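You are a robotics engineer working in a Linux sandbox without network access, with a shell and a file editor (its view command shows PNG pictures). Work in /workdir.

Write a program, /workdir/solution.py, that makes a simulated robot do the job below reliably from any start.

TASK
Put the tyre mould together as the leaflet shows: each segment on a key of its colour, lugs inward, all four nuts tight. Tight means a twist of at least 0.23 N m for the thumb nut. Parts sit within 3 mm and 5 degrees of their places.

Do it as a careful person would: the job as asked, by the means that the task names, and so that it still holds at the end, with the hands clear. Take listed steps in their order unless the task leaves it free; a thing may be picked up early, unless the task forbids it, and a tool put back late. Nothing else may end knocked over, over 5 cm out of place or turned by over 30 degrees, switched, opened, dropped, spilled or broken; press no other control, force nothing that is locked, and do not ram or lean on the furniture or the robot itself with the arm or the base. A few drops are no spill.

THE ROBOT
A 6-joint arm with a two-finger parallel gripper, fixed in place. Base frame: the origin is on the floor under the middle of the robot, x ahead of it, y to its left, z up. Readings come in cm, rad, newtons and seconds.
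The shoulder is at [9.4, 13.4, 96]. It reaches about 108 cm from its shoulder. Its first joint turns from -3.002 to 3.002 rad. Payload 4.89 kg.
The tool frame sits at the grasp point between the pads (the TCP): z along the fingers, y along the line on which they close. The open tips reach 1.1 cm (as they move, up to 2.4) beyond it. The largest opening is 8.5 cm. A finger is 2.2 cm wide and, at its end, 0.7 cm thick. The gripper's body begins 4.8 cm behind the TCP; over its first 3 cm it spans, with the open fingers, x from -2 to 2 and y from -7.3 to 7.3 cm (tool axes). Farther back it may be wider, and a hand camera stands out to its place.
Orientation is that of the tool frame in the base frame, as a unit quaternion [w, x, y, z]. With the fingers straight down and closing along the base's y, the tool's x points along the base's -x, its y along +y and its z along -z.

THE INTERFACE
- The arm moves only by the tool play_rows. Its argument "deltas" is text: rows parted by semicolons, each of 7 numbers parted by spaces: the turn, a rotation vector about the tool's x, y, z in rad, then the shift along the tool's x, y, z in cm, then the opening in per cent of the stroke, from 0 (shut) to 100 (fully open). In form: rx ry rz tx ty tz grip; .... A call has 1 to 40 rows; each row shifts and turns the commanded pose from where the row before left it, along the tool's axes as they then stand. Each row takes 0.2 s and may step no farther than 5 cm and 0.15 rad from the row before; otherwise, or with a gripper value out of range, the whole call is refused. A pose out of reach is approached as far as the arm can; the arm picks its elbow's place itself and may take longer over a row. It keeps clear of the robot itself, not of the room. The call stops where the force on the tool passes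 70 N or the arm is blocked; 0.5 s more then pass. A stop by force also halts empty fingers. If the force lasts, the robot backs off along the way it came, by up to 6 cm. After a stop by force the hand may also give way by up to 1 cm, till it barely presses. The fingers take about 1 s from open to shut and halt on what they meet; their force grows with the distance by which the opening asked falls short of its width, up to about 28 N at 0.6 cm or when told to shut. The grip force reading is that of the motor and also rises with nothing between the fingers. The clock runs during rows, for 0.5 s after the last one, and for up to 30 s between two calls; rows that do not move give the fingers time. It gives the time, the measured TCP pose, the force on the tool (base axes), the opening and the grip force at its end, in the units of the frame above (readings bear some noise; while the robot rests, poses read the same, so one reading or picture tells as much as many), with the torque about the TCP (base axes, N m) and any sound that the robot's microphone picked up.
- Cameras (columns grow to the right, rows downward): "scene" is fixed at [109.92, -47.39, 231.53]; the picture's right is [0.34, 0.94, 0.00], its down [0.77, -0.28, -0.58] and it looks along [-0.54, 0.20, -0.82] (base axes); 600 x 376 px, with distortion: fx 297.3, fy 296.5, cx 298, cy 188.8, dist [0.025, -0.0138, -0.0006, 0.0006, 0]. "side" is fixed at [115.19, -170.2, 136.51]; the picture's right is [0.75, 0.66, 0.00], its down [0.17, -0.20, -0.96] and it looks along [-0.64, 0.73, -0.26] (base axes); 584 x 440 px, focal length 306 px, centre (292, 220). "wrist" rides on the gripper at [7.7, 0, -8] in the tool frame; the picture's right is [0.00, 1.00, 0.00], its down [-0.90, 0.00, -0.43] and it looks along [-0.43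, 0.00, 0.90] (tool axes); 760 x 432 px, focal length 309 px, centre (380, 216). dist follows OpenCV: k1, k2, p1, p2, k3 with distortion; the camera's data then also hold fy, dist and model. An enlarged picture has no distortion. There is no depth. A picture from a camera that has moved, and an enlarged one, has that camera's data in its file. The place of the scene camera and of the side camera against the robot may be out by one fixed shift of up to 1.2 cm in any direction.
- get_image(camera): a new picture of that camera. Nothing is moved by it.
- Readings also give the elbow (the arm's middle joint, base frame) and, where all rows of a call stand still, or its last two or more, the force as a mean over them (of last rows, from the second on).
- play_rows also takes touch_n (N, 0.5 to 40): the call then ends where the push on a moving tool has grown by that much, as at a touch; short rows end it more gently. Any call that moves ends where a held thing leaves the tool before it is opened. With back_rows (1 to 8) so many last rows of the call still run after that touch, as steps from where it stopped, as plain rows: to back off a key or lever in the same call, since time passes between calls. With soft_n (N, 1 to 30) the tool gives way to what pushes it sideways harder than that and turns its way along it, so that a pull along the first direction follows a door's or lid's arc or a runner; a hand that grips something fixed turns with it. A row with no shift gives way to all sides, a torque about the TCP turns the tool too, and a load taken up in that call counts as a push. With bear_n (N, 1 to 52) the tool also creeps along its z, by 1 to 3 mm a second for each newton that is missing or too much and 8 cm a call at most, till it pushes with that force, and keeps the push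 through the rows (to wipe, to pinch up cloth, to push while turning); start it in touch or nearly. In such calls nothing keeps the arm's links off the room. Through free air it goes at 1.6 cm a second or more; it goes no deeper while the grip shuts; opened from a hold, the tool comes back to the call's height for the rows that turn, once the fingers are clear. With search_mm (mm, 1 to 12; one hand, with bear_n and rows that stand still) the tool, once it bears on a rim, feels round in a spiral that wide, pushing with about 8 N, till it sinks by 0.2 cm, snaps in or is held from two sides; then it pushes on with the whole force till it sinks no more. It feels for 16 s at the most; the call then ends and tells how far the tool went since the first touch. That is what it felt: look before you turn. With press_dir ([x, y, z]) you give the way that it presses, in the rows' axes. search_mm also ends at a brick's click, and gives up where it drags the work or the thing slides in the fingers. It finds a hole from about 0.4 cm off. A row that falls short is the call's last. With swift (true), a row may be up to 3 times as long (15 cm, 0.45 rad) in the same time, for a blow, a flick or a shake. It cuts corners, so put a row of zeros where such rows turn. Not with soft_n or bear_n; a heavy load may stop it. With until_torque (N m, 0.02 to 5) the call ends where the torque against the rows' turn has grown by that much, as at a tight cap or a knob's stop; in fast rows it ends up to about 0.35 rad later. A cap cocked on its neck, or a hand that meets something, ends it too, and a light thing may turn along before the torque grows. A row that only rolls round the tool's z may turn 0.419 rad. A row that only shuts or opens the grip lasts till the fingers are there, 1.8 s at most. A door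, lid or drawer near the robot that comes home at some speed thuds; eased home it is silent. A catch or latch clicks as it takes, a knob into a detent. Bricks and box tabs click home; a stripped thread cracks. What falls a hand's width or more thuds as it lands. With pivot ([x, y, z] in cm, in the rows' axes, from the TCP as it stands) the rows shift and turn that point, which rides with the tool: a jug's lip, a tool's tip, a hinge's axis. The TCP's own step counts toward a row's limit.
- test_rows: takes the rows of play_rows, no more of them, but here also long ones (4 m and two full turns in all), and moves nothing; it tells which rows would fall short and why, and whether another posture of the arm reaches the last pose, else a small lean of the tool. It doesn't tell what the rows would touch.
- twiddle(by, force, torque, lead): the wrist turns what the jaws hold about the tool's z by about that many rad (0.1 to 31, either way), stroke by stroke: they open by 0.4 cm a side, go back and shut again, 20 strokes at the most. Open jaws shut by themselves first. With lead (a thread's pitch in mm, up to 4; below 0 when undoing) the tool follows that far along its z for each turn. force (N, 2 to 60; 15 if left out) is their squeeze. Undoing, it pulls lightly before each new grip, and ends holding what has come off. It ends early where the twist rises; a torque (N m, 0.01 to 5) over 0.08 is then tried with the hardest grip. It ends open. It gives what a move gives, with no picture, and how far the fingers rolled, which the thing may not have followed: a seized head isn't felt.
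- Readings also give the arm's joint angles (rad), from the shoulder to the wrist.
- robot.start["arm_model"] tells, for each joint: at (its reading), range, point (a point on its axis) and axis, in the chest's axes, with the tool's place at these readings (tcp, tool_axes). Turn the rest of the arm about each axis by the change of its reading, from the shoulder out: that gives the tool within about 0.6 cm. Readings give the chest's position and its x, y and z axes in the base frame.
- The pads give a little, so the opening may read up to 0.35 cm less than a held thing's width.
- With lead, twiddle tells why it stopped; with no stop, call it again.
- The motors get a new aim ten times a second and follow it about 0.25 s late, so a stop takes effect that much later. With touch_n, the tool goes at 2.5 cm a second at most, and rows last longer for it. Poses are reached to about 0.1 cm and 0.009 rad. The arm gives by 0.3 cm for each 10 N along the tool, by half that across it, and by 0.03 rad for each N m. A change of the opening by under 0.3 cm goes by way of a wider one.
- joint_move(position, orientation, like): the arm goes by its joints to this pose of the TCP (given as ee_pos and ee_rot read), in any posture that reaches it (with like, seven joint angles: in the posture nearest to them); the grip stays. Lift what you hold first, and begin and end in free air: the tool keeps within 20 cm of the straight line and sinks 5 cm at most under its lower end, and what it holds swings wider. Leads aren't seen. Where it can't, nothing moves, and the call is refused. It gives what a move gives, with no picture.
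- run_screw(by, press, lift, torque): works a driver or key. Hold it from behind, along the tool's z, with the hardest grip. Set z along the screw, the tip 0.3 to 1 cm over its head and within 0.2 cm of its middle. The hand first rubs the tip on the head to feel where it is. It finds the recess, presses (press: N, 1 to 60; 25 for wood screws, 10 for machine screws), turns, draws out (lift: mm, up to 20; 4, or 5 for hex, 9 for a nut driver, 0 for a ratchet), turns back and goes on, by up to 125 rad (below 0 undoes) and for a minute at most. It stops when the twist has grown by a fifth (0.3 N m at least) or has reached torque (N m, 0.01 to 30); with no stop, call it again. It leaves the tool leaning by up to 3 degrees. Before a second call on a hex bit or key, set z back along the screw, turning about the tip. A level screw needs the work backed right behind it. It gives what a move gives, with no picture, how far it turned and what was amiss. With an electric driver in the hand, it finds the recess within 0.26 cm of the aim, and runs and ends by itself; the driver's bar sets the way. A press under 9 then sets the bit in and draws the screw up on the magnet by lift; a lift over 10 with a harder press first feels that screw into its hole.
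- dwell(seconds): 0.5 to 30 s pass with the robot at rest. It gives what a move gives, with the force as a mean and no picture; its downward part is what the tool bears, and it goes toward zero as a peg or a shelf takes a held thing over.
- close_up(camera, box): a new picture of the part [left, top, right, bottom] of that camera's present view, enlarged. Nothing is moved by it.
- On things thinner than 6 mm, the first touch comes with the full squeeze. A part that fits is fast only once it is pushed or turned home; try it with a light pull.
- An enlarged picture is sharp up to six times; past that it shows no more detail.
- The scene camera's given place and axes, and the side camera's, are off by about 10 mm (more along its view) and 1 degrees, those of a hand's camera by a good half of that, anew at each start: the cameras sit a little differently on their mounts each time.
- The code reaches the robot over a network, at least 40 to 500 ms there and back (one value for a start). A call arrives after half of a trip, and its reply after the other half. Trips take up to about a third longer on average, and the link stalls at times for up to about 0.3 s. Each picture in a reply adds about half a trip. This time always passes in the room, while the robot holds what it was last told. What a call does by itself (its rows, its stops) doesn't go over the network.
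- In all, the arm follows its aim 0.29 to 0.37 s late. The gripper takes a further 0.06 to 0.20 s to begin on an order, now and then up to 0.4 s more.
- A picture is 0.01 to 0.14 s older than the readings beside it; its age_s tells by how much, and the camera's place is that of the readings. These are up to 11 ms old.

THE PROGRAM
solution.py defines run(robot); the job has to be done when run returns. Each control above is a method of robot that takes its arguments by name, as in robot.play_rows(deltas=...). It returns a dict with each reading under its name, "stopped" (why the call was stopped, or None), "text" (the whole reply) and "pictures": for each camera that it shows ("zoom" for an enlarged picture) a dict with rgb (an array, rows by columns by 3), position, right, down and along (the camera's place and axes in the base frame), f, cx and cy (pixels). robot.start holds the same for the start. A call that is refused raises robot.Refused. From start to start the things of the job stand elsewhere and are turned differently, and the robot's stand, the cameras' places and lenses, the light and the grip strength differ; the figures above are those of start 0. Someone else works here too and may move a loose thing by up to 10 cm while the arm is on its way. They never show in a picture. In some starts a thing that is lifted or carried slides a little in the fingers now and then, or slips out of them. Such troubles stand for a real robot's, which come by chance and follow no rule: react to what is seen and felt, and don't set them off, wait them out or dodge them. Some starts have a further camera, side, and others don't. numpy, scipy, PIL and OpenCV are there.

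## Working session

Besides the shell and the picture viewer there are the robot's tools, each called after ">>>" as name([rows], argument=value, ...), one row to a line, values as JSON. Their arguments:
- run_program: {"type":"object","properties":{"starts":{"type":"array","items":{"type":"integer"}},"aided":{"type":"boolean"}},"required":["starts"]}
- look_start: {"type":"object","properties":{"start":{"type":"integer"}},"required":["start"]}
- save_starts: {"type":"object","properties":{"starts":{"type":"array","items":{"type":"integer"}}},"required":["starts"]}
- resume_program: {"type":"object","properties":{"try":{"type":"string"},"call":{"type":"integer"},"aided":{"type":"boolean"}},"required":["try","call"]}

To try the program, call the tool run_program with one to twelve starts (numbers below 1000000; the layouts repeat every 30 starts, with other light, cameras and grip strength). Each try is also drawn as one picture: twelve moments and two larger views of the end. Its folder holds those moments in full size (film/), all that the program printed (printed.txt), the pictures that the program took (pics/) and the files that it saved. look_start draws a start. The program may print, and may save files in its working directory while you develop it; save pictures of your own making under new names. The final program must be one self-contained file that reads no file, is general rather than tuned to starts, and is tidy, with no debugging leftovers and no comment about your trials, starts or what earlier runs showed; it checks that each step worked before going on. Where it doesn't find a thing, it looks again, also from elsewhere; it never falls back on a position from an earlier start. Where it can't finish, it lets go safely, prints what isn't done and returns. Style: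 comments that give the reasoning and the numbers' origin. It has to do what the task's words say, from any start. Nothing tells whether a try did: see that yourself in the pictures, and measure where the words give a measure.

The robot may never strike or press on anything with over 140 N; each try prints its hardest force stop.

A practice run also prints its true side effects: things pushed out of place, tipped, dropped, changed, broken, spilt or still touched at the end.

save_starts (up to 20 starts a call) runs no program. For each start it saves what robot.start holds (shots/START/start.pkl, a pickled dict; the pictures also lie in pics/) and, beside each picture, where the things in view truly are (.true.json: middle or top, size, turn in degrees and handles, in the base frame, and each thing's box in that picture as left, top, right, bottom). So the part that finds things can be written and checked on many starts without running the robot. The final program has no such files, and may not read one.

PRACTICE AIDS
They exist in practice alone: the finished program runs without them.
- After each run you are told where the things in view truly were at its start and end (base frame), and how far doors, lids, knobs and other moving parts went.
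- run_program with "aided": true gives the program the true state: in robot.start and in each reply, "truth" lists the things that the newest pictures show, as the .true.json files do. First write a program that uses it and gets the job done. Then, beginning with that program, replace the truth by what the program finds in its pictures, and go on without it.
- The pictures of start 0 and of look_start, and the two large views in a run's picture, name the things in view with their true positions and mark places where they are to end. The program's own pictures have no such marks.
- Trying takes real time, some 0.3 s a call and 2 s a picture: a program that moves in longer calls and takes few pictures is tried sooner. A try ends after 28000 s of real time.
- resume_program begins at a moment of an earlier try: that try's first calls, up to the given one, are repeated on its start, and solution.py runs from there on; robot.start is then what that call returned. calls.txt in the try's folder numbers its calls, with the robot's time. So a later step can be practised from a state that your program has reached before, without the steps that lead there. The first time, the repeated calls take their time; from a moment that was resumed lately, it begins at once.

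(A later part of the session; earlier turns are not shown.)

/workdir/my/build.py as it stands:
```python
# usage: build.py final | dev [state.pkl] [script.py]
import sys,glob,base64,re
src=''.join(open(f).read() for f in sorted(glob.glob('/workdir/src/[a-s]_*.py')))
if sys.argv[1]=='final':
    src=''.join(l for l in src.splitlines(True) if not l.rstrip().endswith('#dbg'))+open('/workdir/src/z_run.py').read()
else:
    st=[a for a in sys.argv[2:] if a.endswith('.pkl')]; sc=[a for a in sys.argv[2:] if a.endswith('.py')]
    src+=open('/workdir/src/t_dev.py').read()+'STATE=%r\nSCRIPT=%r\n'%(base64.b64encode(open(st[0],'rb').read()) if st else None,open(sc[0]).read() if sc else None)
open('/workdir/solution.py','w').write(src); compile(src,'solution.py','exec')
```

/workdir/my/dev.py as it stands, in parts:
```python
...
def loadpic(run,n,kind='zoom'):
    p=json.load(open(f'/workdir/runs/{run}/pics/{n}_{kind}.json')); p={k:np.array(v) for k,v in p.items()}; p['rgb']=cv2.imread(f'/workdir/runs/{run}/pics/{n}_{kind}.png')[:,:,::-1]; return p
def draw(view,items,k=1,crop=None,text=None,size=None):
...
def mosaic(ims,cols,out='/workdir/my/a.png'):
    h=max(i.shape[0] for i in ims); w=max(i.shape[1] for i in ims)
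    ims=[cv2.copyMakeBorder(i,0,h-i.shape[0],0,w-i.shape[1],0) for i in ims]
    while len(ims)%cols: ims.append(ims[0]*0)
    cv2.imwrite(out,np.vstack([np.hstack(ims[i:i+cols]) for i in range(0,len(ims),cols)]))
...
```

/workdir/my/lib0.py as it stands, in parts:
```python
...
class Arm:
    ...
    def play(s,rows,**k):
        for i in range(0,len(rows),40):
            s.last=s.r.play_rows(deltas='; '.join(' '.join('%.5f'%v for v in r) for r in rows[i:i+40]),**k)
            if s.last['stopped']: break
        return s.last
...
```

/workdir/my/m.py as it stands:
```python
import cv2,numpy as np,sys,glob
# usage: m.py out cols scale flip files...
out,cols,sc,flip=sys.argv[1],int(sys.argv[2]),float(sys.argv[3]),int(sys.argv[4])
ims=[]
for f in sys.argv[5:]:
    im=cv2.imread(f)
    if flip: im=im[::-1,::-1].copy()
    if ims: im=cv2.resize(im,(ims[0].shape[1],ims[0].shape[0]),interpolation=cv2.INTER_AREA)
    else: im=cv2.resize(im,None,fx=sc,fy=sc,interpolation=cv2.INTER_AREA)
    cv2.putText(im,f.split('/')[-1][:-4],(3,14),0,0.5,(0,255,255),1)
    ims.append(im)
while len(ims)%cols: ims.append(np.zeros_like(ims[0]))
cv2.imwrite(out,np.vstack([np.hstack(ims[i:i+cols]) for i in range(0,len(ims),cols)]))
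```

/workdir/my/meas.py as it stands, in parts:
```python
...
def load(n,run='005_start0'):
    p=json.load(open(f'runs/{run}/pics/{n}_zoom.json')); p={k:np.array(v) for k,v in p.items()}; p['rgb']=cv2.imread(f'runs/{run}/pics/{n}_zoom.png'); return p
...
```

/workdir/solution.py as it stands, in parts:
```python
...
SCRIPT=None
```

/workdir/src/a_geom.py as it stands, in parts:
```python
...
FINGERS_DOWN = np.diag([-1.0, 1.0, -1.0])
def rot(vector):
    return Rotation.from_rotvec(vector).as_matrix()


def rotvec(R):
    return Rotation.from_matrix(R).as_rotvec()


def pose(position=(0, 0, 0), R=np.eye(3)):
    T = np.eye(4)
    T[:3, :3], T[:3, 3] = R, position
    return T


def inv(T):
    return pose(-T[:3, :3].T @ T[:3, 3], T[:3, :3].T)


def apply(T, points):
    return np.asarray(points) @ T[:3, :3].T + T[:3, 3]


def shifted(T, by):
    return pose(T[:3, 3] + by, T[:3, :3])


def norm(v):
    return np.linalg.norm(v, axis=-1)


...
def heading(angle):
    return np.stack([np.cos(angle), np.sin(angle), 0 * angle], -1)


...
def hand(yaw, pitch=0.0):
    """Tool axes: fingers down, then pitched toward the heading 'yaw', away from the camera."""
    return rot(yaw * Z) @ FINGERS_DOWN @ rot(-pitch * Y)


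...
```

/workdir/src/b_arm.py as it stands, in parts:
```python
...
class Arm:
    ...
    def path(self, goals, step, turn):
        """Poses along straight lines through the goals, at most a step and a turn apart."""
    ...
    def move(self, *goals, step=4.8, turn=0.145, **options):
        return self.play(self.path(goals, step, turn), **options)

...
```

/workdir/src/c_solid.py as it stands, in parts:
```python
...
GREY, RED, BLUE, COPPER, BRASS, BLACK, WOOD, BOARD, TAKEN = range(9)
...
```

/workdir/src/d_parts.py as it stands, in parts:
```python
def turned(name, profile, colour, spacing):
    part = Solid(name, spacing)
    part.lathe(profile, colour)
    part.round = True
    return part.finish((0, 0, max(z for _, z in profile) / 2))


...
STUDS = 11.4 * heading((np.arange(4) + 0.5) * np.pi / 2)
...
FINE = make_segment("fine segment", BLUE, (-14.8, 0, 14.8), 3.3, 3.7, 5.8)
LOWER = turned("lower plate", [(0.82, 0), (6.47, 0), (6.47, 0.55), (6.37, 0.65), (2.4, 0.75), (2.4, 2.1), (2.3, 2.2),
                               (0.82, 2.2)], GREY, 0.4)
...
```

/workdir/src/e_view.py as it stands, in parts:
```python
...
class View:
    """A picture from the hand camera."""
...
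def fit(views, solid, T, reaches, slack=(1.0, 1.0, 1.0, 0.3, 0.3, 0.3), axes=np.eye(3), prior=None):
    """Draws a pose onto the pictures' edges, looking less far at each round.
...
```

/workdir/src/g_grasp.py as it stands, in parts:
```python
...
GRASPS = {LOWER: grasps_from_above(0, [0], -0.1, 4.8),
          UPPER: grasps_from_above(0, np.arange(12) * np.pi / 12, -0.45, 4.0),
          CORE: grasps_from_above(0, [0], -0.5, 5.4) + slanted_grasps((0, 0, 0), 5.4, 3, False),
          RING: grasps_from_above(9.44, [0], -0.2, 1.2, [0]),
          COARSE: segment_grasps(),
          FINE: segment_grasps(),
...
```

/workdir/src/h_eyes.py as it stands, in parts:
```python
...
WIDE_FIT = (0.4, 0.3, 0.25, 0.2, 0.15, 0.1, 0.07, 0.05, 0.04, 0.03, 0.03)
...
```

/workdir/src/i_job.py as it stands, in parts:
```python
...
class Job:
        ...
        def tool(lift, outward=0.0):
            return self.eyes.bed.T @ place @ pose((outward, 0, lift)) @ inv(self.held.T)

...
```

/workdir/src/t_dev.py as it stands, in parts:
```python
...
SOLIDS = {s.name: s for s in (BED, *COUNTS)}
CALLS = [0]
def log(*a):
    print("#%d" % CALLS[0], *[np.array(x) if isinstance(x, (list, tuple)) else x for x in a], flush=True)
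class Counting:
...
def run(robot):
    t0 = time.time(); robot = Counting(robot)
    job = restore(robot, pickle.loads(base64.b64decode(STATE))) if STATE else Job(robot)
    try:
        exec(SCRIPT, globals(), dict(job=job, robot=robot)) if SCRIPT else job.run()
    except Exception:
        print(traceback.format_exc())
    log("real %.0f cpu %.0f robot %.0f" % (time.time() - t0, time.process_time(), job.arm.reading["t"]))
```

```bash
cd /workdir; sed 's/: the force on the tool changed.*//' runs/010_start1/printed.txt | grep -A8 -E "closing ring$|upper plate$" | grep -v found| cut -c1-170; grep -c "left the tool" runs/010_start1/printed.txt; grep -E "SOUND" runs/010_start*/printed.txt | cut -c1-150| head; sed -n '225,236p' runs/010_start0/calls.txt | cut -c1-200; ls runs/010_start0/pics | tail -32 | grep png | tr '\n' ' '
python3 - <<'E'
s=open('/workdir/src/t_dev.py').read()
s=s.replace('''for x in a], flush=True)''','''for x in a], file=LOG, flush=True)''').replace("CALLS = [0]","CALLS = [0]; LOG = open('log.txt', 'a')")
s=s.replace('''    log("real %.0f''','''    print("real %.0f''')
s=s.replace("exec(SCRIPT, globals(), dict(job=job, robot=robot))","exec(SCRIPT, dict(globals(), job=job, robot=robot))")
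open('/workdir/src/t_dev.py','w').write(s)
E
cat > my/s_track.py <<'E'
a=job.arm; rng=np.random.default_rng(1); rec=[]
def note(tag): rec.append((tag,a.aim.copy(),a.pose,np.array(a.reading['joint angles']),a.reading['t']))
for trial in range(12):
    T=pose((rng.uniform(40,65),rng.uniform(25,50),rng.uniform(92,95)),hand(rng.uniform(-1,2.5)))
    a.move(shifted(T,4*Z),T); note('long')
    mode=trial%4
    if mode==0:
        for k in range(6): a.move(shifted(a.aim,-0.5*Z),step=.51,touch_n=6); note('d.5')
    if mode==1:
        for k in range(2): a.move(shifted(a.aim,-2.5*Z),step=.51,touch_n=6); note('d2.5')
        for k in range(2): a.move(shifted(a.aim,-1*Z),step=.101,touch_n=6); note('slow1')
    if mode==2:
        c=a.aim; a.play([shifted(c,r*heading(np.array(k*2.1))) for k,r in enumerate(np.linspace(.3,0,7))]); note('spiral')
        for k in range(4): a.move(shifted(a.aim,-0.5*Z),step=.26,touch_n=6); note('d.5')
    if mode==3:
        for k in range(6):
            e=T[:3,3]-a.pose[:3,3]; a.play([shifted(a.aim,e)]); note('corr')
    for d in (X,X,-X,Y,Y,-Y) if trial<4 else (): a.play([shifted(a.aim,0.1*d)]); note('s%s'%d[:2])
pickle.dump(rec,open('track.pkl','wb'))
E
python3 my/build.py dev my/s_track.py
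```

```text
#208 closing ring
#208   plan: cost 0.1 opening 2.7 [81.28 11.54 76.12] t 369.1
#210     inspect: moved [-0.01  0.01 -0.02] tilt 0.1 score 0.55
#216     lower: short [0.04 0.01 0.19] force [ 0.5  0.2 -0.4] None
#217     grip: gap 1.26 for 1.20 force [ 0.   0.5 -0.3] in hand [ 0.03 -9.45  2.42]
#218     lifted: gap 1.26 force [-0.8  0.3 -4.1] [ 0.27 -0.03 -0.04] None
#219   TROUBLE stopped on the way: stopped in row 5: the held thing left the tool; the commanded pose is now the measured one
#221 bush
#221   plan: cost 1.3 opening 3.3 [38.73 26.7  76.34] t 389.9
--
#289 upper plate
#289   plan: cost 0.4 opening 5.5 [32.72 60.97 76.76] t 500.2
#291     inspect: moved [ 0.02 -0.   -0.01] tilt 0.1 score 0.50
#297     lower: short [-0.    0.06 -0.04] force [0.3 0.6 0.5] None
#298     grip: gap 4.00 for 4.00 force [ 0.5 -0.3 -0.9] in hand [-0.05 -0.03  1.76]
#299     lifted: gap 4.0 force [ 0.3 -0.6 -4.9] [0.   0.   0.01] None
#300   TROUBLE stopped on the way: stopped in row 11: the held thing left the tool; the commanded pose is now the measured one
#302 thumb nut
#302   plan: cost 0.0 opening 4.0 [39.93 20.43 75.23] t 523.3
4
225 290.7 s close_up
226 291.7 s play_rows
227 292.5 s play_rows
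228 293.4 s play_rows
229 295.2 s play_rows
230 296.5 s play_rows
231 297.7 s play_rows
232 299.9 s play_rows
233 301.0 s play_rows
234 302.0 s play_rows
235 305.3 s play_rows
236 305.4 s close_up
331_zoom.png 333_zoom.png 344_zoom.png 354_wrist.png 355_zoom.png 365_zoom.png 374_wrist.png 375_zoom.png 385_zoom.png 395_zoom.png 402_wrist.png 403_zoom.png 413_zoom.png 415_zoom.png 423_wrist.png 424_zoom.png 
```

>>> run_program(starts=[0])

```text
start 0: the program ran to its end; ended at 135 s after 99 calls; force stops 0; side effects: none; picture: runs/011_start0/film.png
truly, at the start (base frame, cm): keyed bed middle [60.1, 38.9, 78.4], turned -45.0 degrees; lower sidewall plate middle [88.4, 18.7, 75.9], turned -45.0 degrees; bead core middle [49.9, 63.1, 75.9], turned 132.0 degrees; closing ring middle [88.4, 18.7, 76.0], turned -45.0 degrees; upper sidewall plate middle [41.0, 74.9, 76.6], turned 42.0 degrees; coarse tread segment middle [18.2, 70.1, 76.2], turned 3.0 degrees; fine tread segment middle [68.8, 12.5, 77.0], turned 74.0 degrees; coarse tread segment middle [41.2, 51.0, 77.0], turned -27.0 degrees; fine tread segment middle [82.6, 4.9, 77.0], turned -45.0 degrees; coarse tread segment middle [21.6, 50.7, 76.7], turned -174.0 degrees; fine tread segment middle [81.6, -6.0, 76.7], turned 139.0 degrees; coarse tread segment middle [29.8, 43.4, 76.8], turned -136.0 degrees; fine tread segment middle [96.2, 6.3, 76.2], turned -123.0 degrees; distance bush middle [58.5, 59.0, 77.0], turned -98.0 degrees; distance bush middle [58.1, 67.2, 76.2], turned 114.0 degrees; distance bush middle [28.5, 64.7, 77.0], turned -7.0 degrees
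truly, at the end (base frame, cm): keyed bed middle [60.1, 38.9, 78.4], turned -45.0 degrees; lower sidewall plate middle [88.4, 18.7, 75.9], turned -45.0 degrees; bead core middle [49.9, 63.1, 75.9], turned 132.0 degrees; closing ring middle [88.4, 18.7, 76.0], turned -45.0 degrees; upper sidewall plate middle [41.0, 74.9, 76.6], turned 42.0 degrees; coarse tread segment middle [18.2, 70.1, 76.2], turned 3.0 degrees; fine tread segment middle [68.8, 12.5, 77.0], turned 74.0 degrees; coarse tread segment middle [41.2, 51.0, 77.0], turned -27.0 degrees; fine tread segment middle [82.6, 4.9, 77.0], turned -45.0 degrees; coarse tread segment middle [21.6, 50.7, 76.7], turned -174.0 degrees; fine tread segment middle [81.6, -6.0, 76.7], turned 139.0 degrees; coarse tread segment middle [29.8, 43.4, 76.8], turned -136.0 degrees; fine tread segment middle [96.2, 6.3, 76.2], turned -123.0 degrees; distance bush middle [58.5, 59.0, 77.0], turned -98.0 degrees; distance bush middle [58.1, 67.2, 76.2], turned 114.0 degrees; thumb nut middle [78.5, 40.9, 75.0], turned -146.0 degrees
real 122 cpu 3 robot 135
```

```bash
cd /workdir; cat > my/t10.py <<'E'
exec(open('/workdir/src/a_geom.py').read()); import pickle,sys
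np.set_printoptions(suppress=True,linewidth=200,precision=2,floatmode='fixed',sign=' ')
rec=pickle.load(open(sys.argv[1],'rb'))
for tag,A,P,q,t in rec:
    if tag=='long': print(); T0=A
    R=rot(q[0]*Z)
    print('%-10s'%tag,'err(rad,tan,z)',(P[:3,3]-A[:3,3])@R,'mrad',np.round(1000*rotvec(P[:3,:3]@A[:3,:3].T)@R).astype(int),'aim',(A[:3,3]-T0[:3,3])@R)
E
python3 my/t10.py runs/011_start0/track.pkl
```

```text
long       err(rad,tan,z) [-0.16  0.27  0.04] mrad [-2 -1  1] aim [ 0.00  0.00  0.00]
d.5        err(rad,tan,z) [-0.18  0.10  0.02] mrad [ 1 -2  1] aim [ 0.00  0.00 -0.50]
d.5        err(rad,tan,z) [-0.18  0.11 -0.00] mrad [-2 -1  1] aim [ 0.00  0.00 -1.00]
d.5        err(rad,tan,z) [-0.03  0.08 -0.05] mrad [ 0  0  1] aim [ 0.00  0.00 -1.50]
d.5        err(rad,tan,z) [-0.16  0.10 -0.07] mrad [ 1 -2  1] aim [ 0.00  0.00 -2.00]
d.5        err(rad,tan,z) [-0.03  0.08 -0.04] mrad [ 0  0  1] aim [ 0.00  0.00 -2.50]
d.5        err(rad,tan,z) [ 0.02  0.01 -0.01] mrad [ 0  0  1] aim [ 0.00  0.00 -3.00]
s[1. 0.]   err(rad,tan,z) [ 0.09  0.05 -0.00] mrad [-2 -1  1] aim [ 0.08 -0.06 -3.00]
s[1. 0.]   err(rad,tan,z) [ 0.06 -0.02 -0.02] mrad [ 1 -2  1] aim [ 0.16 -0.11 -3.00]
s[-1. -0.] err(rad,tan,z) [ 0.01  0.01 -0.04] mrad [-2 -1  1] aim [ 0.08 -0.06 -3.00]
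s[0. 1.]   err(rad,tan,z) [-0.01  0.04  0.07] mrad [-2 -1  1] aim [ 0.14  0.03 -3.00]
s[0. 1.]   err(rad,tan,z) [-0.08 -0.03  0.07] mrad [-2 -1  1] aim [ 0.20  0.11 -3.00]
s[-0. -1.] err(rad,tan,z) [-0.02  0.05  0.07] mrad [-2 -1  1] aim [ 0.14  0.03 -3.00]

long       err(rad,tan,z) [-0.21 -0.05  0.32] mrad [-2  0  1] aim [ 0.00  0.00  0.00]
d2.5       err(rad,tan,z) [ 0.01 -0.03  0.23] mrad [-1  2  1] aim [ 0.00  0.00 -2.50]
d2.5       err(rad,tan,z) [ 0.04 -0.04  0.11] mrad [-1  2  1] aim [ 0.00  0.00 -5.00]
slow1      err(rad,tan,z) [-0.03  0.04  0.15] mrad [-1  2  1] aim [ 0.00  0.00 -6.00]
slow1      err(rad,tan,z) [ 0.04  0.01  0.10] mrad [-1  2  1] aim [ 0.00  0.00 -7.00]
s[1. 0.]   err(rad,tan,z) [ 0.05 -0.09  0.09] mrad [-1  2  1] aim [ 0.09 -0.04 -7.00]
s[1. 0.]   err(rad,tan,z) [ 0.03  0.03  0.09] mrad [-1  2  1] aim [ 0.18 -0.09 -7.00]
s[-1. -0.] err(rad,tan,z) [ 0.07  0.05  0.11] mrad [-1  2  1] aim [ 0.09 -0.04 -7.00]
s[0. 1.]   err(rad,tan,z) [ 0.03 -0.04  0.10] mrad [-1  2  1] aim [ 0.13  0.05 -7.00]
s[0. 1.]   err(rad,tan,z) [-0.02  0.02  0.09] mrad [-1  2  1] aim [ 0.18  0.13 -7.00]
s[-0. -1.] err(rad,tan,z) [ 0.04 -0.04  0.11] mrad [-1  2  1] aim [ 0.13  0.05 -7.00]

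long       err(rad,tan,z) [-0.27  0.29  0.02] mrad [ 1  6  1] aim [ 0.00  0.00  0.00]
spiral     err(rad,tan,z) [ 0.02 -0.03  0.09] mrad [-1  6 -1] aim [ 0.00  0.00  0.00]
d.5        err(rad,tan,z) [-0.01 -0.10  0.21] mrad [-1  6 -1] aim [ 0.00  0.00 -0.50]
d.5        err(rad,tan,z) [-0.07  0.04  0.06] mrad [-1  6  1] aim [ 0.00  0.00 -1.00]
d.5        err(rad,tan,z) [-0.08  0.02  0.01] mrad [-1  6  1] aim [ 0.00  0.00 -1.50]
d.5        err(rad,tan,z) [-0.08  0.02  0.11] mrad [-1  6  1] aim [ 0.00  0.00 -2.00]
s[1. 0.]   err(rad,tan,z) [-0.07 -0.01  0.09] mrad [ 1  6 -1] aim [ 0.10 -0.02 -2.00]
s[1. 0.]   err(rad,tan,z) [-0.02  0.04  0.01] mrad [-1  6  1] aim [ 0.19 -0.05 -2.00]
s[-1. -0.] err(rad,tan,z) [-0.09  0.00  0.01] mrad [-1  6 -1] aim [ 0.10 -0.02 -2.00]
s[0. 1.]   err(rad,tan,z) [-0.06 -0.02  0.01] mrad [-1  6  1] aim [ 0.12  0.07 -2.00]
s[0. 1.]   err(rad,tan,z) [-0.01 -0.04 -0.00] mrad [-1  6  1] aim [ 0.15  0.17 -2.00]
s[-0. -1.] err(rad,tan,z) [-0.05 -0.02  0.01] mrad [-1  6 -1] aim [ 0.12  0.07 -2.00]

long       err(rad,tan,z) [-0.04  0.02  0.12] mrad [ 3  1 -3] aim [ 0.00  0.00  0.00]
corr       err(rad,tan,z) [-0.01 -0.09  0.08] mrad [ 1  4 -3] aim [ 0.04 -0.02 -0.12]
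corr       err(rad,tan,z) [ 0.04 -0.03  0.08] mrad [ 1  4 -3] aim [ 0.01  0.09 -0.08]
corr       err(rad,tan,z) [ 0.02 -0.05  0.06] mrad [ 1  4 -3] aim [-0.04  0.03 -0.08]
corr       err(rad,tan,z) [ 0.02 -0.09  0.16] mrad [ 1  4 -3] aim [-0.02  0.05 -0.06]
corr       err(rad,tan,z) [-0.04 -0.01  0.02] mrad [ 1  4 -3] aim [-0.02  0.09 -0.16]
corr       err(rad,tan,z) [ 0.01  0.02  0.11] mrad [ 1  4 -3] aim [ 0.04  0.01 -0.02]
s[1. 0.]   err(rad,tan,z) [ 0.09  0.04  0.09] mrad [ 1  4 -3] aim [ 0.13 -0.04 -0.02]
s[1. 0.]   err(rad,tan,z) [ 0.06  0.04  0.08] mrad [ 1  4 -3] aim [ 0.21 -0.10 -0.02]
s[-1. -0.] err(rad,tan,z) [ 0.08  0.06  0.09] mrad [ 1  4 -3] aim [ 0.13 -0.04 -0.02]
s[0. 1.]   err(rad,tan,z) [ 0.07  0.06  0.21] mrad [ 1  4 -3] aim [ 0.18  0.04 -0.02]
s[0. 1.]   err(rad,tan,z) [ 0.05  0.10  0.17] mrad [ 1  4 -3] aim [ 0.24  0.12 -0.02]
s[-0. -1.] err(rad,tan,z) [ 0.10  0.02  0.07] mrad [ 1  4 -3] aim [ 0.18  0.04 -0.02]

long       err(rad,tan,z) [-0.06  0.02  0.22] mrad [-2  4  0] aim [ 0.00  0.00  0.00]
d.5        err(rad,tan,z) [-0.05  0.02  0.15] mrad [-2  4  2] aim [ 0.00  0.00 -0.50]
d.5        err(rad,tan,z) [-0.06  0.02  0.13] mrad [-2  4  2] aim [ 0.00  0.00 -1.00]
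d.5        err(rad,tan,z) [ 0.03 -0.05  0.10] mrad [-2  4  2] aim [ 0.00  0.00 -1.50]
d.5        err(rad,tan,z) [-0.04  0.01  0.09] mrad [-2  4  2] aim [ 0.00  0.00 -2.00]
d.5        err(rad,tan,z) [-0.06  0.02  0.08] mrad [-2  4  2] aim [ 0.00  0.00 -2.50]
d.5        err(rad,tan,z) [ 0.02 -0.05  0.05] mrad [-2  4  2] aim [ 0.00  0.00 -3.00]

long       err(rad,tan,z) [-0.01 -0.01  0.10] mrad [-1  6  0] aim [ 0.00  0.00  0.00]
d2.5       err(rad,tan,z) [-0.08 -0.01  0.23] mrad [ 0  3 -2] aim [ 0.00  0.00 -2.50]
d2.5       err(rad,tan,z) [ 0.01 -0.04  0.13] mrad [ 0  3 -2] aim [ 0.00  0.00 -5.00]
slow1      err(rad,tan,z) [ 0.09  0.01  0.11] mrad [ 0  3 -2] aim [ 0.00  0.00 -6.00]
slow1      err(rad,tan,z) [-0.02  0.09  0.09] mrad [ 0  3 -2] aim [ 0.00  0.00 -7.00]

long       err(rad,tan,z) [ 0.04  0.04  0.07] mrad [-4  2 -3] aim [ 0.00  0.00  0.00]
spiral     err(rad,tan,z) [ 0.00 -0.06  0.10] mrad [-3 -1 -3] aim [ 0.00  0.00  0.00]
d.5        err(rad,tan,z) [-0.00 -0.10  0.17] mrad [-3 -1 -1] aim [ 0.00  0.00 -0.50]
d.5        err(rad,tan,z) [ 0.03 -0.06  0.19] mrad [-3 -1 -1] aim [ 0.00  0.00 -1.00]
d.5        err(rad,tan,z) [ 0.01 -0.07  0.15] mrad [-2  1 -1] aim [ 0.00  0.00 -1.50]
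d.5        err(rad,tan,z) [-0.08  0.00  0.10] mrad [-2  1 -1] aim [ 0.00  0.00 -2.00]

long       err(rad,tan,z) [ 0.03 -0.19  0.16] mrad [ 2  1 -4] aim [ 0.00  0.00  0.00]
corr       err(rad,tan,z) [ 0.17 -0.18  0.10] mrad [ 3  2 -4] aim [-0.03  0.19 -0.16]
corr       err(rad,tan,z) [ 0.15 -0.13  0.14] mrad [ 3  2 -4] aim [-0.17  0.18 -0.10]
corr       err(rad,tan,z) [ 0.13 -0.09  0.17] mrad [ 3  2 -4] aim [-0.15  0.13 -0.14]
corr       err(rad,tan,z) [ 0.11 -0.04  0.20] mrad [ 3  2 -4] aim [-0.13  0.09 -0.17]
corr       err(rad,tan,z) [ 0.09  0.01  0.23] mrad [ 3  2 -4] aim [-0.11  0.04 -0.20]
corr       err(rad,tan,z) [ 0.12 -0.03  0.05] mrad [ 3  2 -4] aim [-0.09 -0.01 -0.23]

long       err(rad,tan,z) [-0.09  0.23  0.34] mrad [ 1  3  2] aim [ 0.00  0.00  0.00]
d.5        err(rad,tan,z) [ 0.02  0.05  0.28] mrad [ 1  3  2] aim [ 0.00  0.00 -0.50]
d.5        err(rad,tan,z) [ 0.06  0.05  0.37] mrad [ 1  3  2] aim [ 0.00  0.00 -1.00]
d.5        err(rad,tan,z) [ 0.13  0.15  0.35] mrad [ 1  3  2] aim [ 0.00  0.00 -1.50]
d.5        err(rad,tan,z) [ 0.15  0.08  0.30] mrad [ 1  3  2] aim [ 0.00  0.00 -2.00]
d.5        err(rad,tan,z) [ 0.09  0.01  0.26] mrad [ 1  3  2] aim [ 0.00  0.00 -2.50]
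d.5        err(rad,tan,z) [ 0.09 -0.01  0.38] mrad [ 1  3  2] aim [ 0.00  0.00 -3.00]

long       err(rad,tan,z) [ 0.01  0.05  0.27] mrad [ 0  7  0] aim [ 0.00  0.00  0.00]
d2.5       err(rad,tan,z) [ 0.01  0.05  0.31] mrad [ 1  6  2] aim [ 0.00  0.00 -2.50]
d2.5       err(rad,tan,z) [ 0.17  0.04  0.32] mrad [ 1  6  2] aim [ 0.00  0.00 -5.00]
slow1      err(rad,tan,z) [ 0.18 -0.05  0.18] mrad [ 1  6  2] aim [ 0.00  0.00 -6.00]
slow1      err(rad,tan,z) [ 0.11 -0.10  0.23] mrad [ 1  6  2] aim [ 0.00  0.00 -7.00]

long       err(rad,tan,z) [-0.05  0.39  0.30] mrad [-2  1  2] aim [ 0.00  0.00  0.00]
spiral     err(rad,tan,z) [ 0.13 -0.01  0.19] mrad [-2  1  2] aim [ 0.00  0.00  0.00]
d.5        err(rad,tan,z) [ 0.03 -0.10  0.17] mrad [-1  3  2] aim [ 0.00  0.00 -0.50]
d.5        err(rad,tan,z) [ 0.19  0.02  0.25] mrad [-2  1  2] aim [ 0.00  0.00 -1.00]
d.5        err(rad,tan,z) [ 0.22  0.04  0.22] mrad [-2  1  2] aim [ 0.00  0.00 -1.50]
d.5        err(rad,tan,z) [ 0.19 -0.01  0.28] mrad [-2  1  2] aim [ 0.00  0.00 -2.00]

long       err(rad,tan,z) [ 0.02  0.01  0.32] mrad [ 1  3  2] aim [ 0.00  0.00  0.00]
corr       err(rad,tan,z) [ 0.04  0.01  0.29] mrad [-3  1  0] aim [-0.02 -0.01 -0.32]
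corr       err(rad,tan,z) [ 0.06  0.01  0.26] mrad [-3  1  0] aim [-0.04 -0.01 -0.29]
corr       err(rad,tan,z) [ 0.07  0.00  0.23] mrad [-3  1  0] aim [-0.06 -0.01 -0.26]
corr       err(rad,tan,z) [ 0.09  0.01  0.20] mrad [-3  1  0] aim [-0.07 -0.00 -0.23]
corr       err(rad,tan,z) [ 0.10  0.01  0.16] mrad [-3  1  0] aim [-0.09 -0.01 -0.20]
corr       err(rad,tan,z) [ 0.11  0.01  0.13] mrad [-3  1  0] aim [-0.10 -0.01 -0.16]
```

View /workdir/runs/010_start0/film.png

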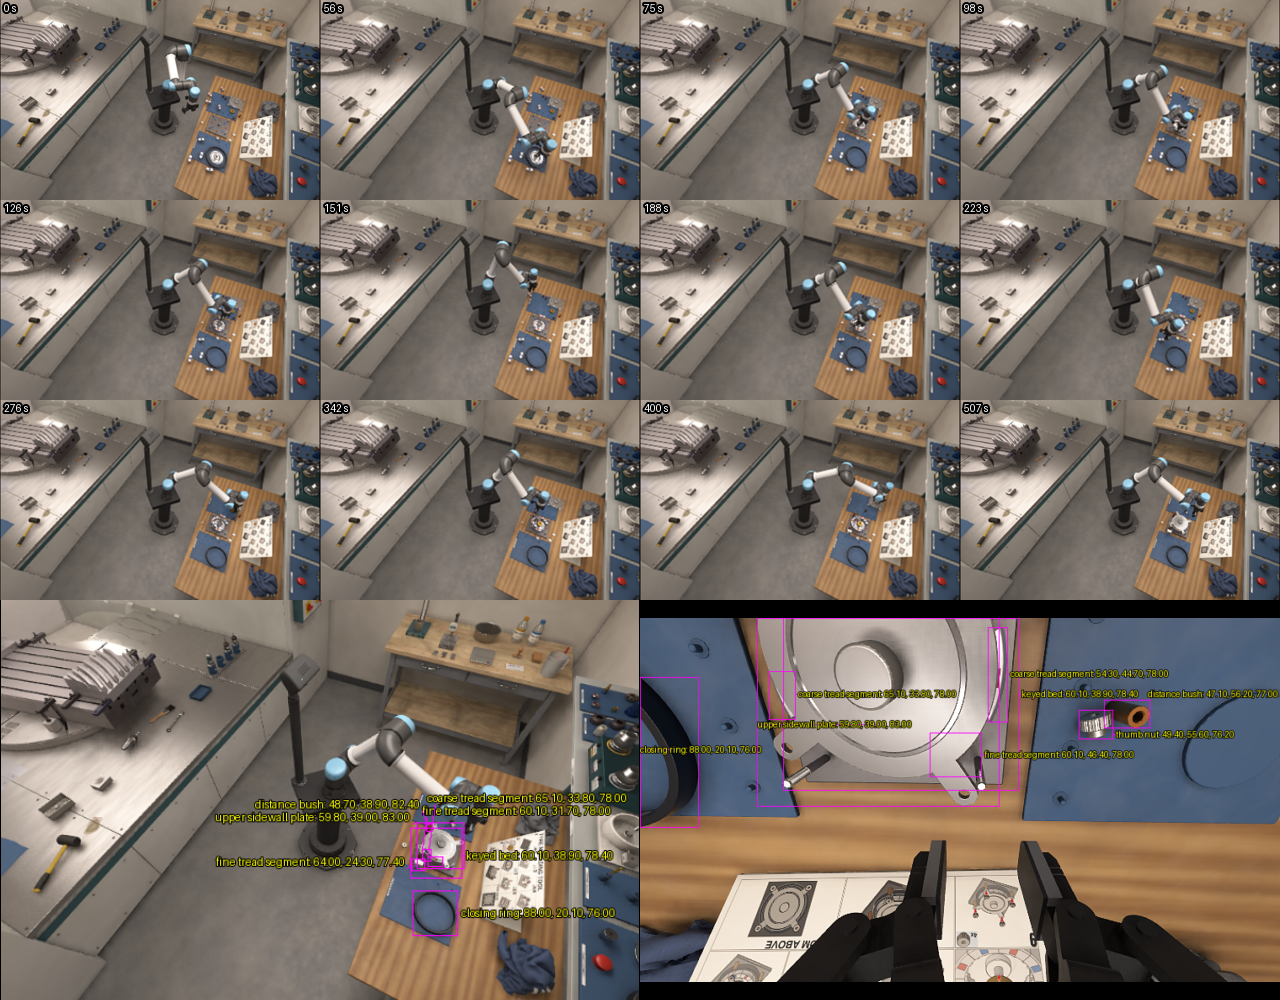

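```bash
cd /workdir; P=runs/010_start0/pics; ls $P | grep png | tr '\n' ' '; ls runs/010_start0/*.pkl | tr '\n' ' '; python3 my/m.py my/a.png 3 0.68 0 $P/385_zoom.png $P/403_zoom.png $P/415_zoom.png $P/424_zoom.png $P/413_zoom.png $P/402_wrist.png
```

```text
000_scene.png 000_side.png 000_wrist.png 002_wrist.png 004_zoom.png 007_zoom.png 009_zoom.png 011_zoom.png 014_wrist.png 016_wrist.png 018_wrist.png 020_wrist.png 023_wrist.png 025_wrist.png 027_wrist.png 029_wrist.png 032_zoom.png 044_wrist.png 045_zoom.png 057_zoom.png 068_wrist.png 069_zoom.png 081_zoom.png 084_zoom.png 095_wrist.png 096_zoom.png 108_zoom.png 116_wrist.png 117_zoom.png 129_zoom.png 137_wrist.png 138_zoom.png 149_zoom.png 159_wrist.png 160_zoom.png 171_zoom.png 183_wrist.png 184_zoom.png 195_zoom.png 203_wrist.png 204_zoom.png 215_zoom.png 223_wrist.png 224_zoom.png 235_zoom.png 243_wrist.png 244_zoom.png 254_zoom.png 266_zoom.png 276_wrist.png 277_zoom.png 288_zoom.png 298_wrist.png 299_zoom.png 310_zoom.png 321_wrist.png 322_zoom.png 331_zoom.png 333_zoom.png 344_zoom.png 354_wrist.png 355_zoom.png 365_zoom.png 374_wrist.png 375_zoom.png 385_zoom.png 395_zoom.png 402_wrist.png 403_zoom.png 413_zoom.png 415_zoom.png 423_wrist.png 424_zoom.png runs/010_start0/state109.pkl runs/010_start0/state127.pkl runs/010_start0/state147.pkl runs/010_start0/state168.pkl runs/010_start0/state187.pkl runs/010_start0/state205.pkl runs/010_start0/state223.pkl runs/010_start0/state234.pkl runs/010_start0/state254.pkl runs/010_start0/state26.pkl runs/010_start0/state275.pkl runs/010_start0/state297.pkl runs/010_start0/state307.pkl runs/010_start0/state327.pkl runs/010_start0/state346.pkl runs/010_start0/state355.pkl runs/010_start0/state374.pkl runs/010_start0/state47.pkl runs/010_start0/state70.pkl runs/010_start0/state91.pkl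 
```

View /workdir/my/a.png

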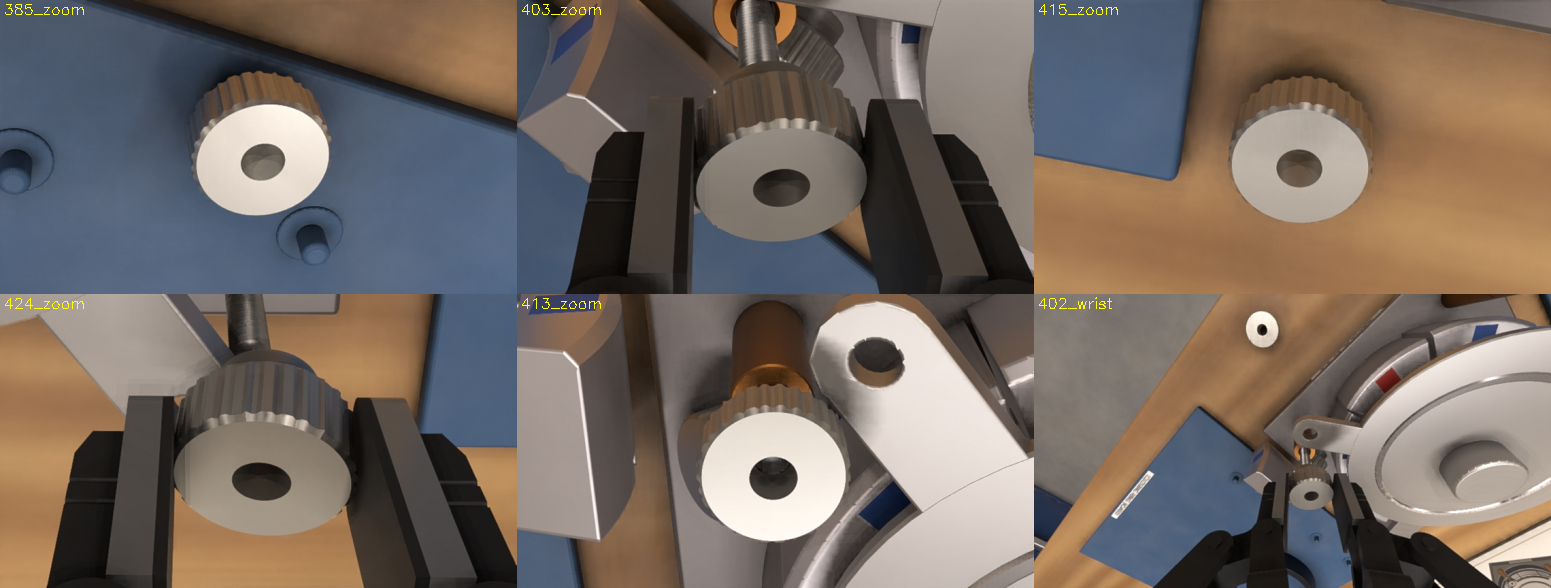

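```bash
cd /workdir; cat >> my/dev.py <<'E'
def state(run,n=None):
    fs=sorted(glob.glob(f'/workdir/runs/{run}/state*.pkl'),key=lambda f:int(f.split('state')[-1][:-4]))
    return pickle.load(open(fs[-1] if n is None else f'/workdir/runs/{run}/state{n}.pkl','rb'))
def view(run,n,gap=4,S=None):
    S=S or state(run); kind='zoom' if os.path.exists(f'/workdir/runs/{run}/pics/{n:03d}_zoom.png') else 'wrist'
    return View(loadpic(run,'%03d'%n,kind),gap,S['mount'],S['grey'])
E
cat > my/t11.py <<'E'
exec(open('/workdir/my/dev.py').read())
R='010_start0'; S=state(R,346); B=S['bed']
nuts=[T for n,T,_ in S['loose'] if n=='thumb nut']
def mk(top=1.27,hole=.42,R=1.38,ch=.13,neck=.8,col=.85): return turned('n',[(hole,0),(col,0),(col,neck),(R-ch,neck),(R,neck+ch),(R,2-ch),(top,2),(hole,2)],GREY,.12)
N=mk(); ims=[]
for n,p,gap in ((385,(72.6,29.8,75.85),4),(415,(78.6,40.9,75.05),4),(403,None,2.74),(424,None,2.74),(413,0,3.4)):
    v=view(R,n,gap); sl=(1,1,1,1e-3,1e-3,1e-3)
    if p is None: T=v.tool@pose((0,0,2.4),FINGERS_DOWN); sl=(.3,.3,.3,.03,.03,.03)
    elif p==0: T=min([B@pose(s+6.3*Z) for s in STUDS],key=lambda T:norm(T[:3,3]-v.tool[:3,3]))
    else: T=pose(p)
    T,sc=fit([v],N,T,WIDE_FIT+(.02,.02,.01,.01),sl); print(n,T[:3,3],apply(inv(B),T[:3,3]),apply(inv(v.tool),T[:3,3]),sc)
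    ims.append(draw(v,[(N,T)],crop=(T[:3,3],2.1),size=480))
mosaic(ims,3)
E
python3 my/t11.py
```

```text
385 [72.245 29.807 76.284] [-2.134 15.096  0.41 ] [ 1.648 -0.465  9.091] 0.5024361296557779
415 [78.292 40.77  75.412] [-14.146  11.56   -0.447] [2.053 0.773 8.5  ] 0.4744182866504605
403 [60.073 27.721 84.689] [7.989 8.022 8.814] [-0.274  0.029  2.749] 0.14568354465060718
424 [59.957 50.212 85.311] [-7.753 -8.04   9.467] [-0.001 -0.017  2.549] 0.15471909227991004
413 [59.901 27.382 83.107] [8.349 8.141 7.231] [ 0.381  0.002 10.109] 0.45730190965583134
```

View /workdir/my/a.png

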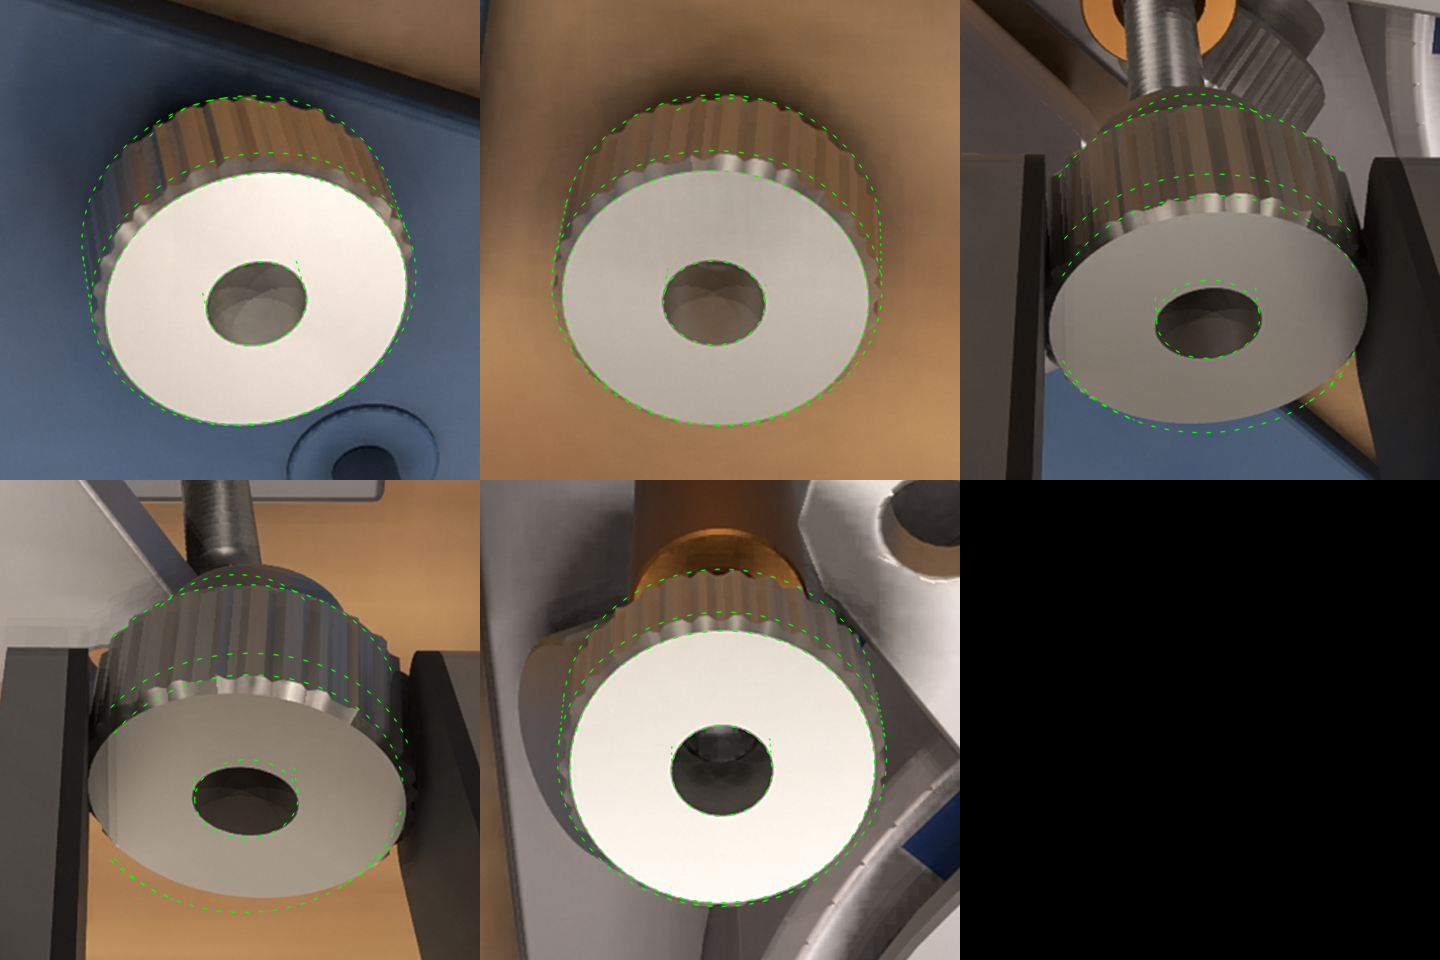

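```bash
cd /workdir; python3 - <<'E'
s=open('src/d_parts.py').read()
a=s.index('NUT = ')
s=s[:a]+'''NUT = turned("thumb nut", [(0.43, 0), (0.92, 0), (0.92, 0.8), (1.3, 0.8), (1.39, 0.9), (1.39, 1.88), (1.3, 2.0),
                           (0.43, 2.0)], GREY, 0.17)
'''
open('src/d_parts.py','w').write(s)
E
grep -E "hold:|^#[0-9]+ [a-z]" runs/010_start1/printed.txt | grep -v found| cut -c1-110 | paste - - | head -22
cat > my/t12.py <<'E'
exec(open('/workdir/my/dev.py').read())
R='010_start0'; S=state(R,26); ims=[]
v=view(R,32,6.3); T,sc=fit([v],LOWER,pose((88.33,18.7,75.95)),WIDE_FIT,(.5,.5,.5,1e-3,1e-3,1e-3)); print(T[:3,3],sc); ims.append(draw(v,[(LOWER,T)]))
v=view(R,45,4.77); T,sc=fit([v],LOWER,v.tool@pose((-.1,0,1.9),FINGERS_DOWN),WIDE_FIT,(.5,.5,.5,1e-3,1e-3,1e-3)); print(apply(inv(v.tool),T[:3,3]),sc); ims.append(draw(v,[(LOWER,T)]))
v=view(R,355,4); print(v.focal); ims.append(draw(v,[]))
v=view(R,160,2.92); 
best=max((fit([v],FINE,v.tool@inv(g.tool),WIDE_FIT,(.3,.3,.3,.1,.1,.1)) for g in GRASPS[FINE] if g.final and abs(g.tool[2,2])>.999),key=lambda a:a[1]); print(best[1],inv(v.tool)@best[0]); im=draw(v,[(FINE,best[0])])
im[np.kron(np.isfinite(v.gripper),np.ones((8,8)))[:432,:760]>0,2]=90; ims.append(im)
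mosaic(ims,2)
E
python3 my/t12.py
```

```text
#26 lower plate	#38     hold: moved [-0.11  0.02  0.25] turned [-0.65  2.4   0.72] score 0.25 gap 4.64
#46 coarse segment	#57     hold: moved [-0.03  0.11 -0.02] turned [-0.22 -0.48  1.26] score 0.58 gap 2.92
#65 coarse segment	#75     hold: moved [ 0.03 -0.08 -0.11] turned [ 0.52 -0.07 -0.17] score 0.62 gap 2.88
#83 coarse segment	#94     hold: moved [ 0.01 -0.08 -0.01] turned [-0.2  -0.49 -0.89] score 0.60 gap 2.94
#102 coarse segment	#112     hold: moved [ 0.03  0.13 -0.03] turned [-0.29 -0.02  0.27] score 0.56 gap 2.86
#120 fine segment	#131     hold: moved [-0.06 -0.03  0.05] turned [-2.59 -0.79 -0.9 ] score 0.37 gap 2.93
#139 fine segment	#149     hold: moved [ 0.07  0.04 -0.09] turned [-0.15 -0.16 -0.67] score 0.52 gap 2.93
#157 fine segment	#170 fine segment
#180     hold: moved [-0.13 -0.04 -0.03] turned [-1.85 -1.63 -1.35] score 0.37 gap 2.94	#188 bead core
#200     hold: moved [ 0.05 -0.02  0.06] turned [0.13 0.43 0.01] score 0.51 gap 5.29	#208 closing ring
#221 bush	#234     hold: moved [ 0.02 -0.02  0.06] turned [ 0.35  3.   -0.02] score 0.48 gap 1.65
#239 bush	#250     hold: moved [-0.07  0.    0.01] turned [-0.04  0.51 -0.  ] score 0.49 gap 1.78
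#258 bush	#271     hold: moved [0.14 0.02 0.07] turned [0.81 0.02 0.02] score 0.08 gap 2.01
#279 bush	#289 upper plate
#302 thumb nut	#312     hold: moved [0.15 0.   0.04] turned [-0.37  0.55  0.01] score 0.26 gap 2.78
#320 thumb nut	#330 thumb nut
#334 thumb nut	#344     hold: moved [ 0.16 -0.02 -0.13] turned [-0.57 -3.23 -0.02] score 0.30 gap 2.78
#353 real 774 cpu 78 robot 620	
[88.418 18.78  75.584] 0.3647043574206398
[-0.231  0.05   1.954] 0.288716570502117
309.3
0.602952826749487 [[ 0.141 -0.973  0.185  0.988]
 [-0.985 -0.156 -0.069  0.061]
 [ 0.096 -0.172 -0.98   3.091]
 [ 0.     0.     0.     1.   ]]
```

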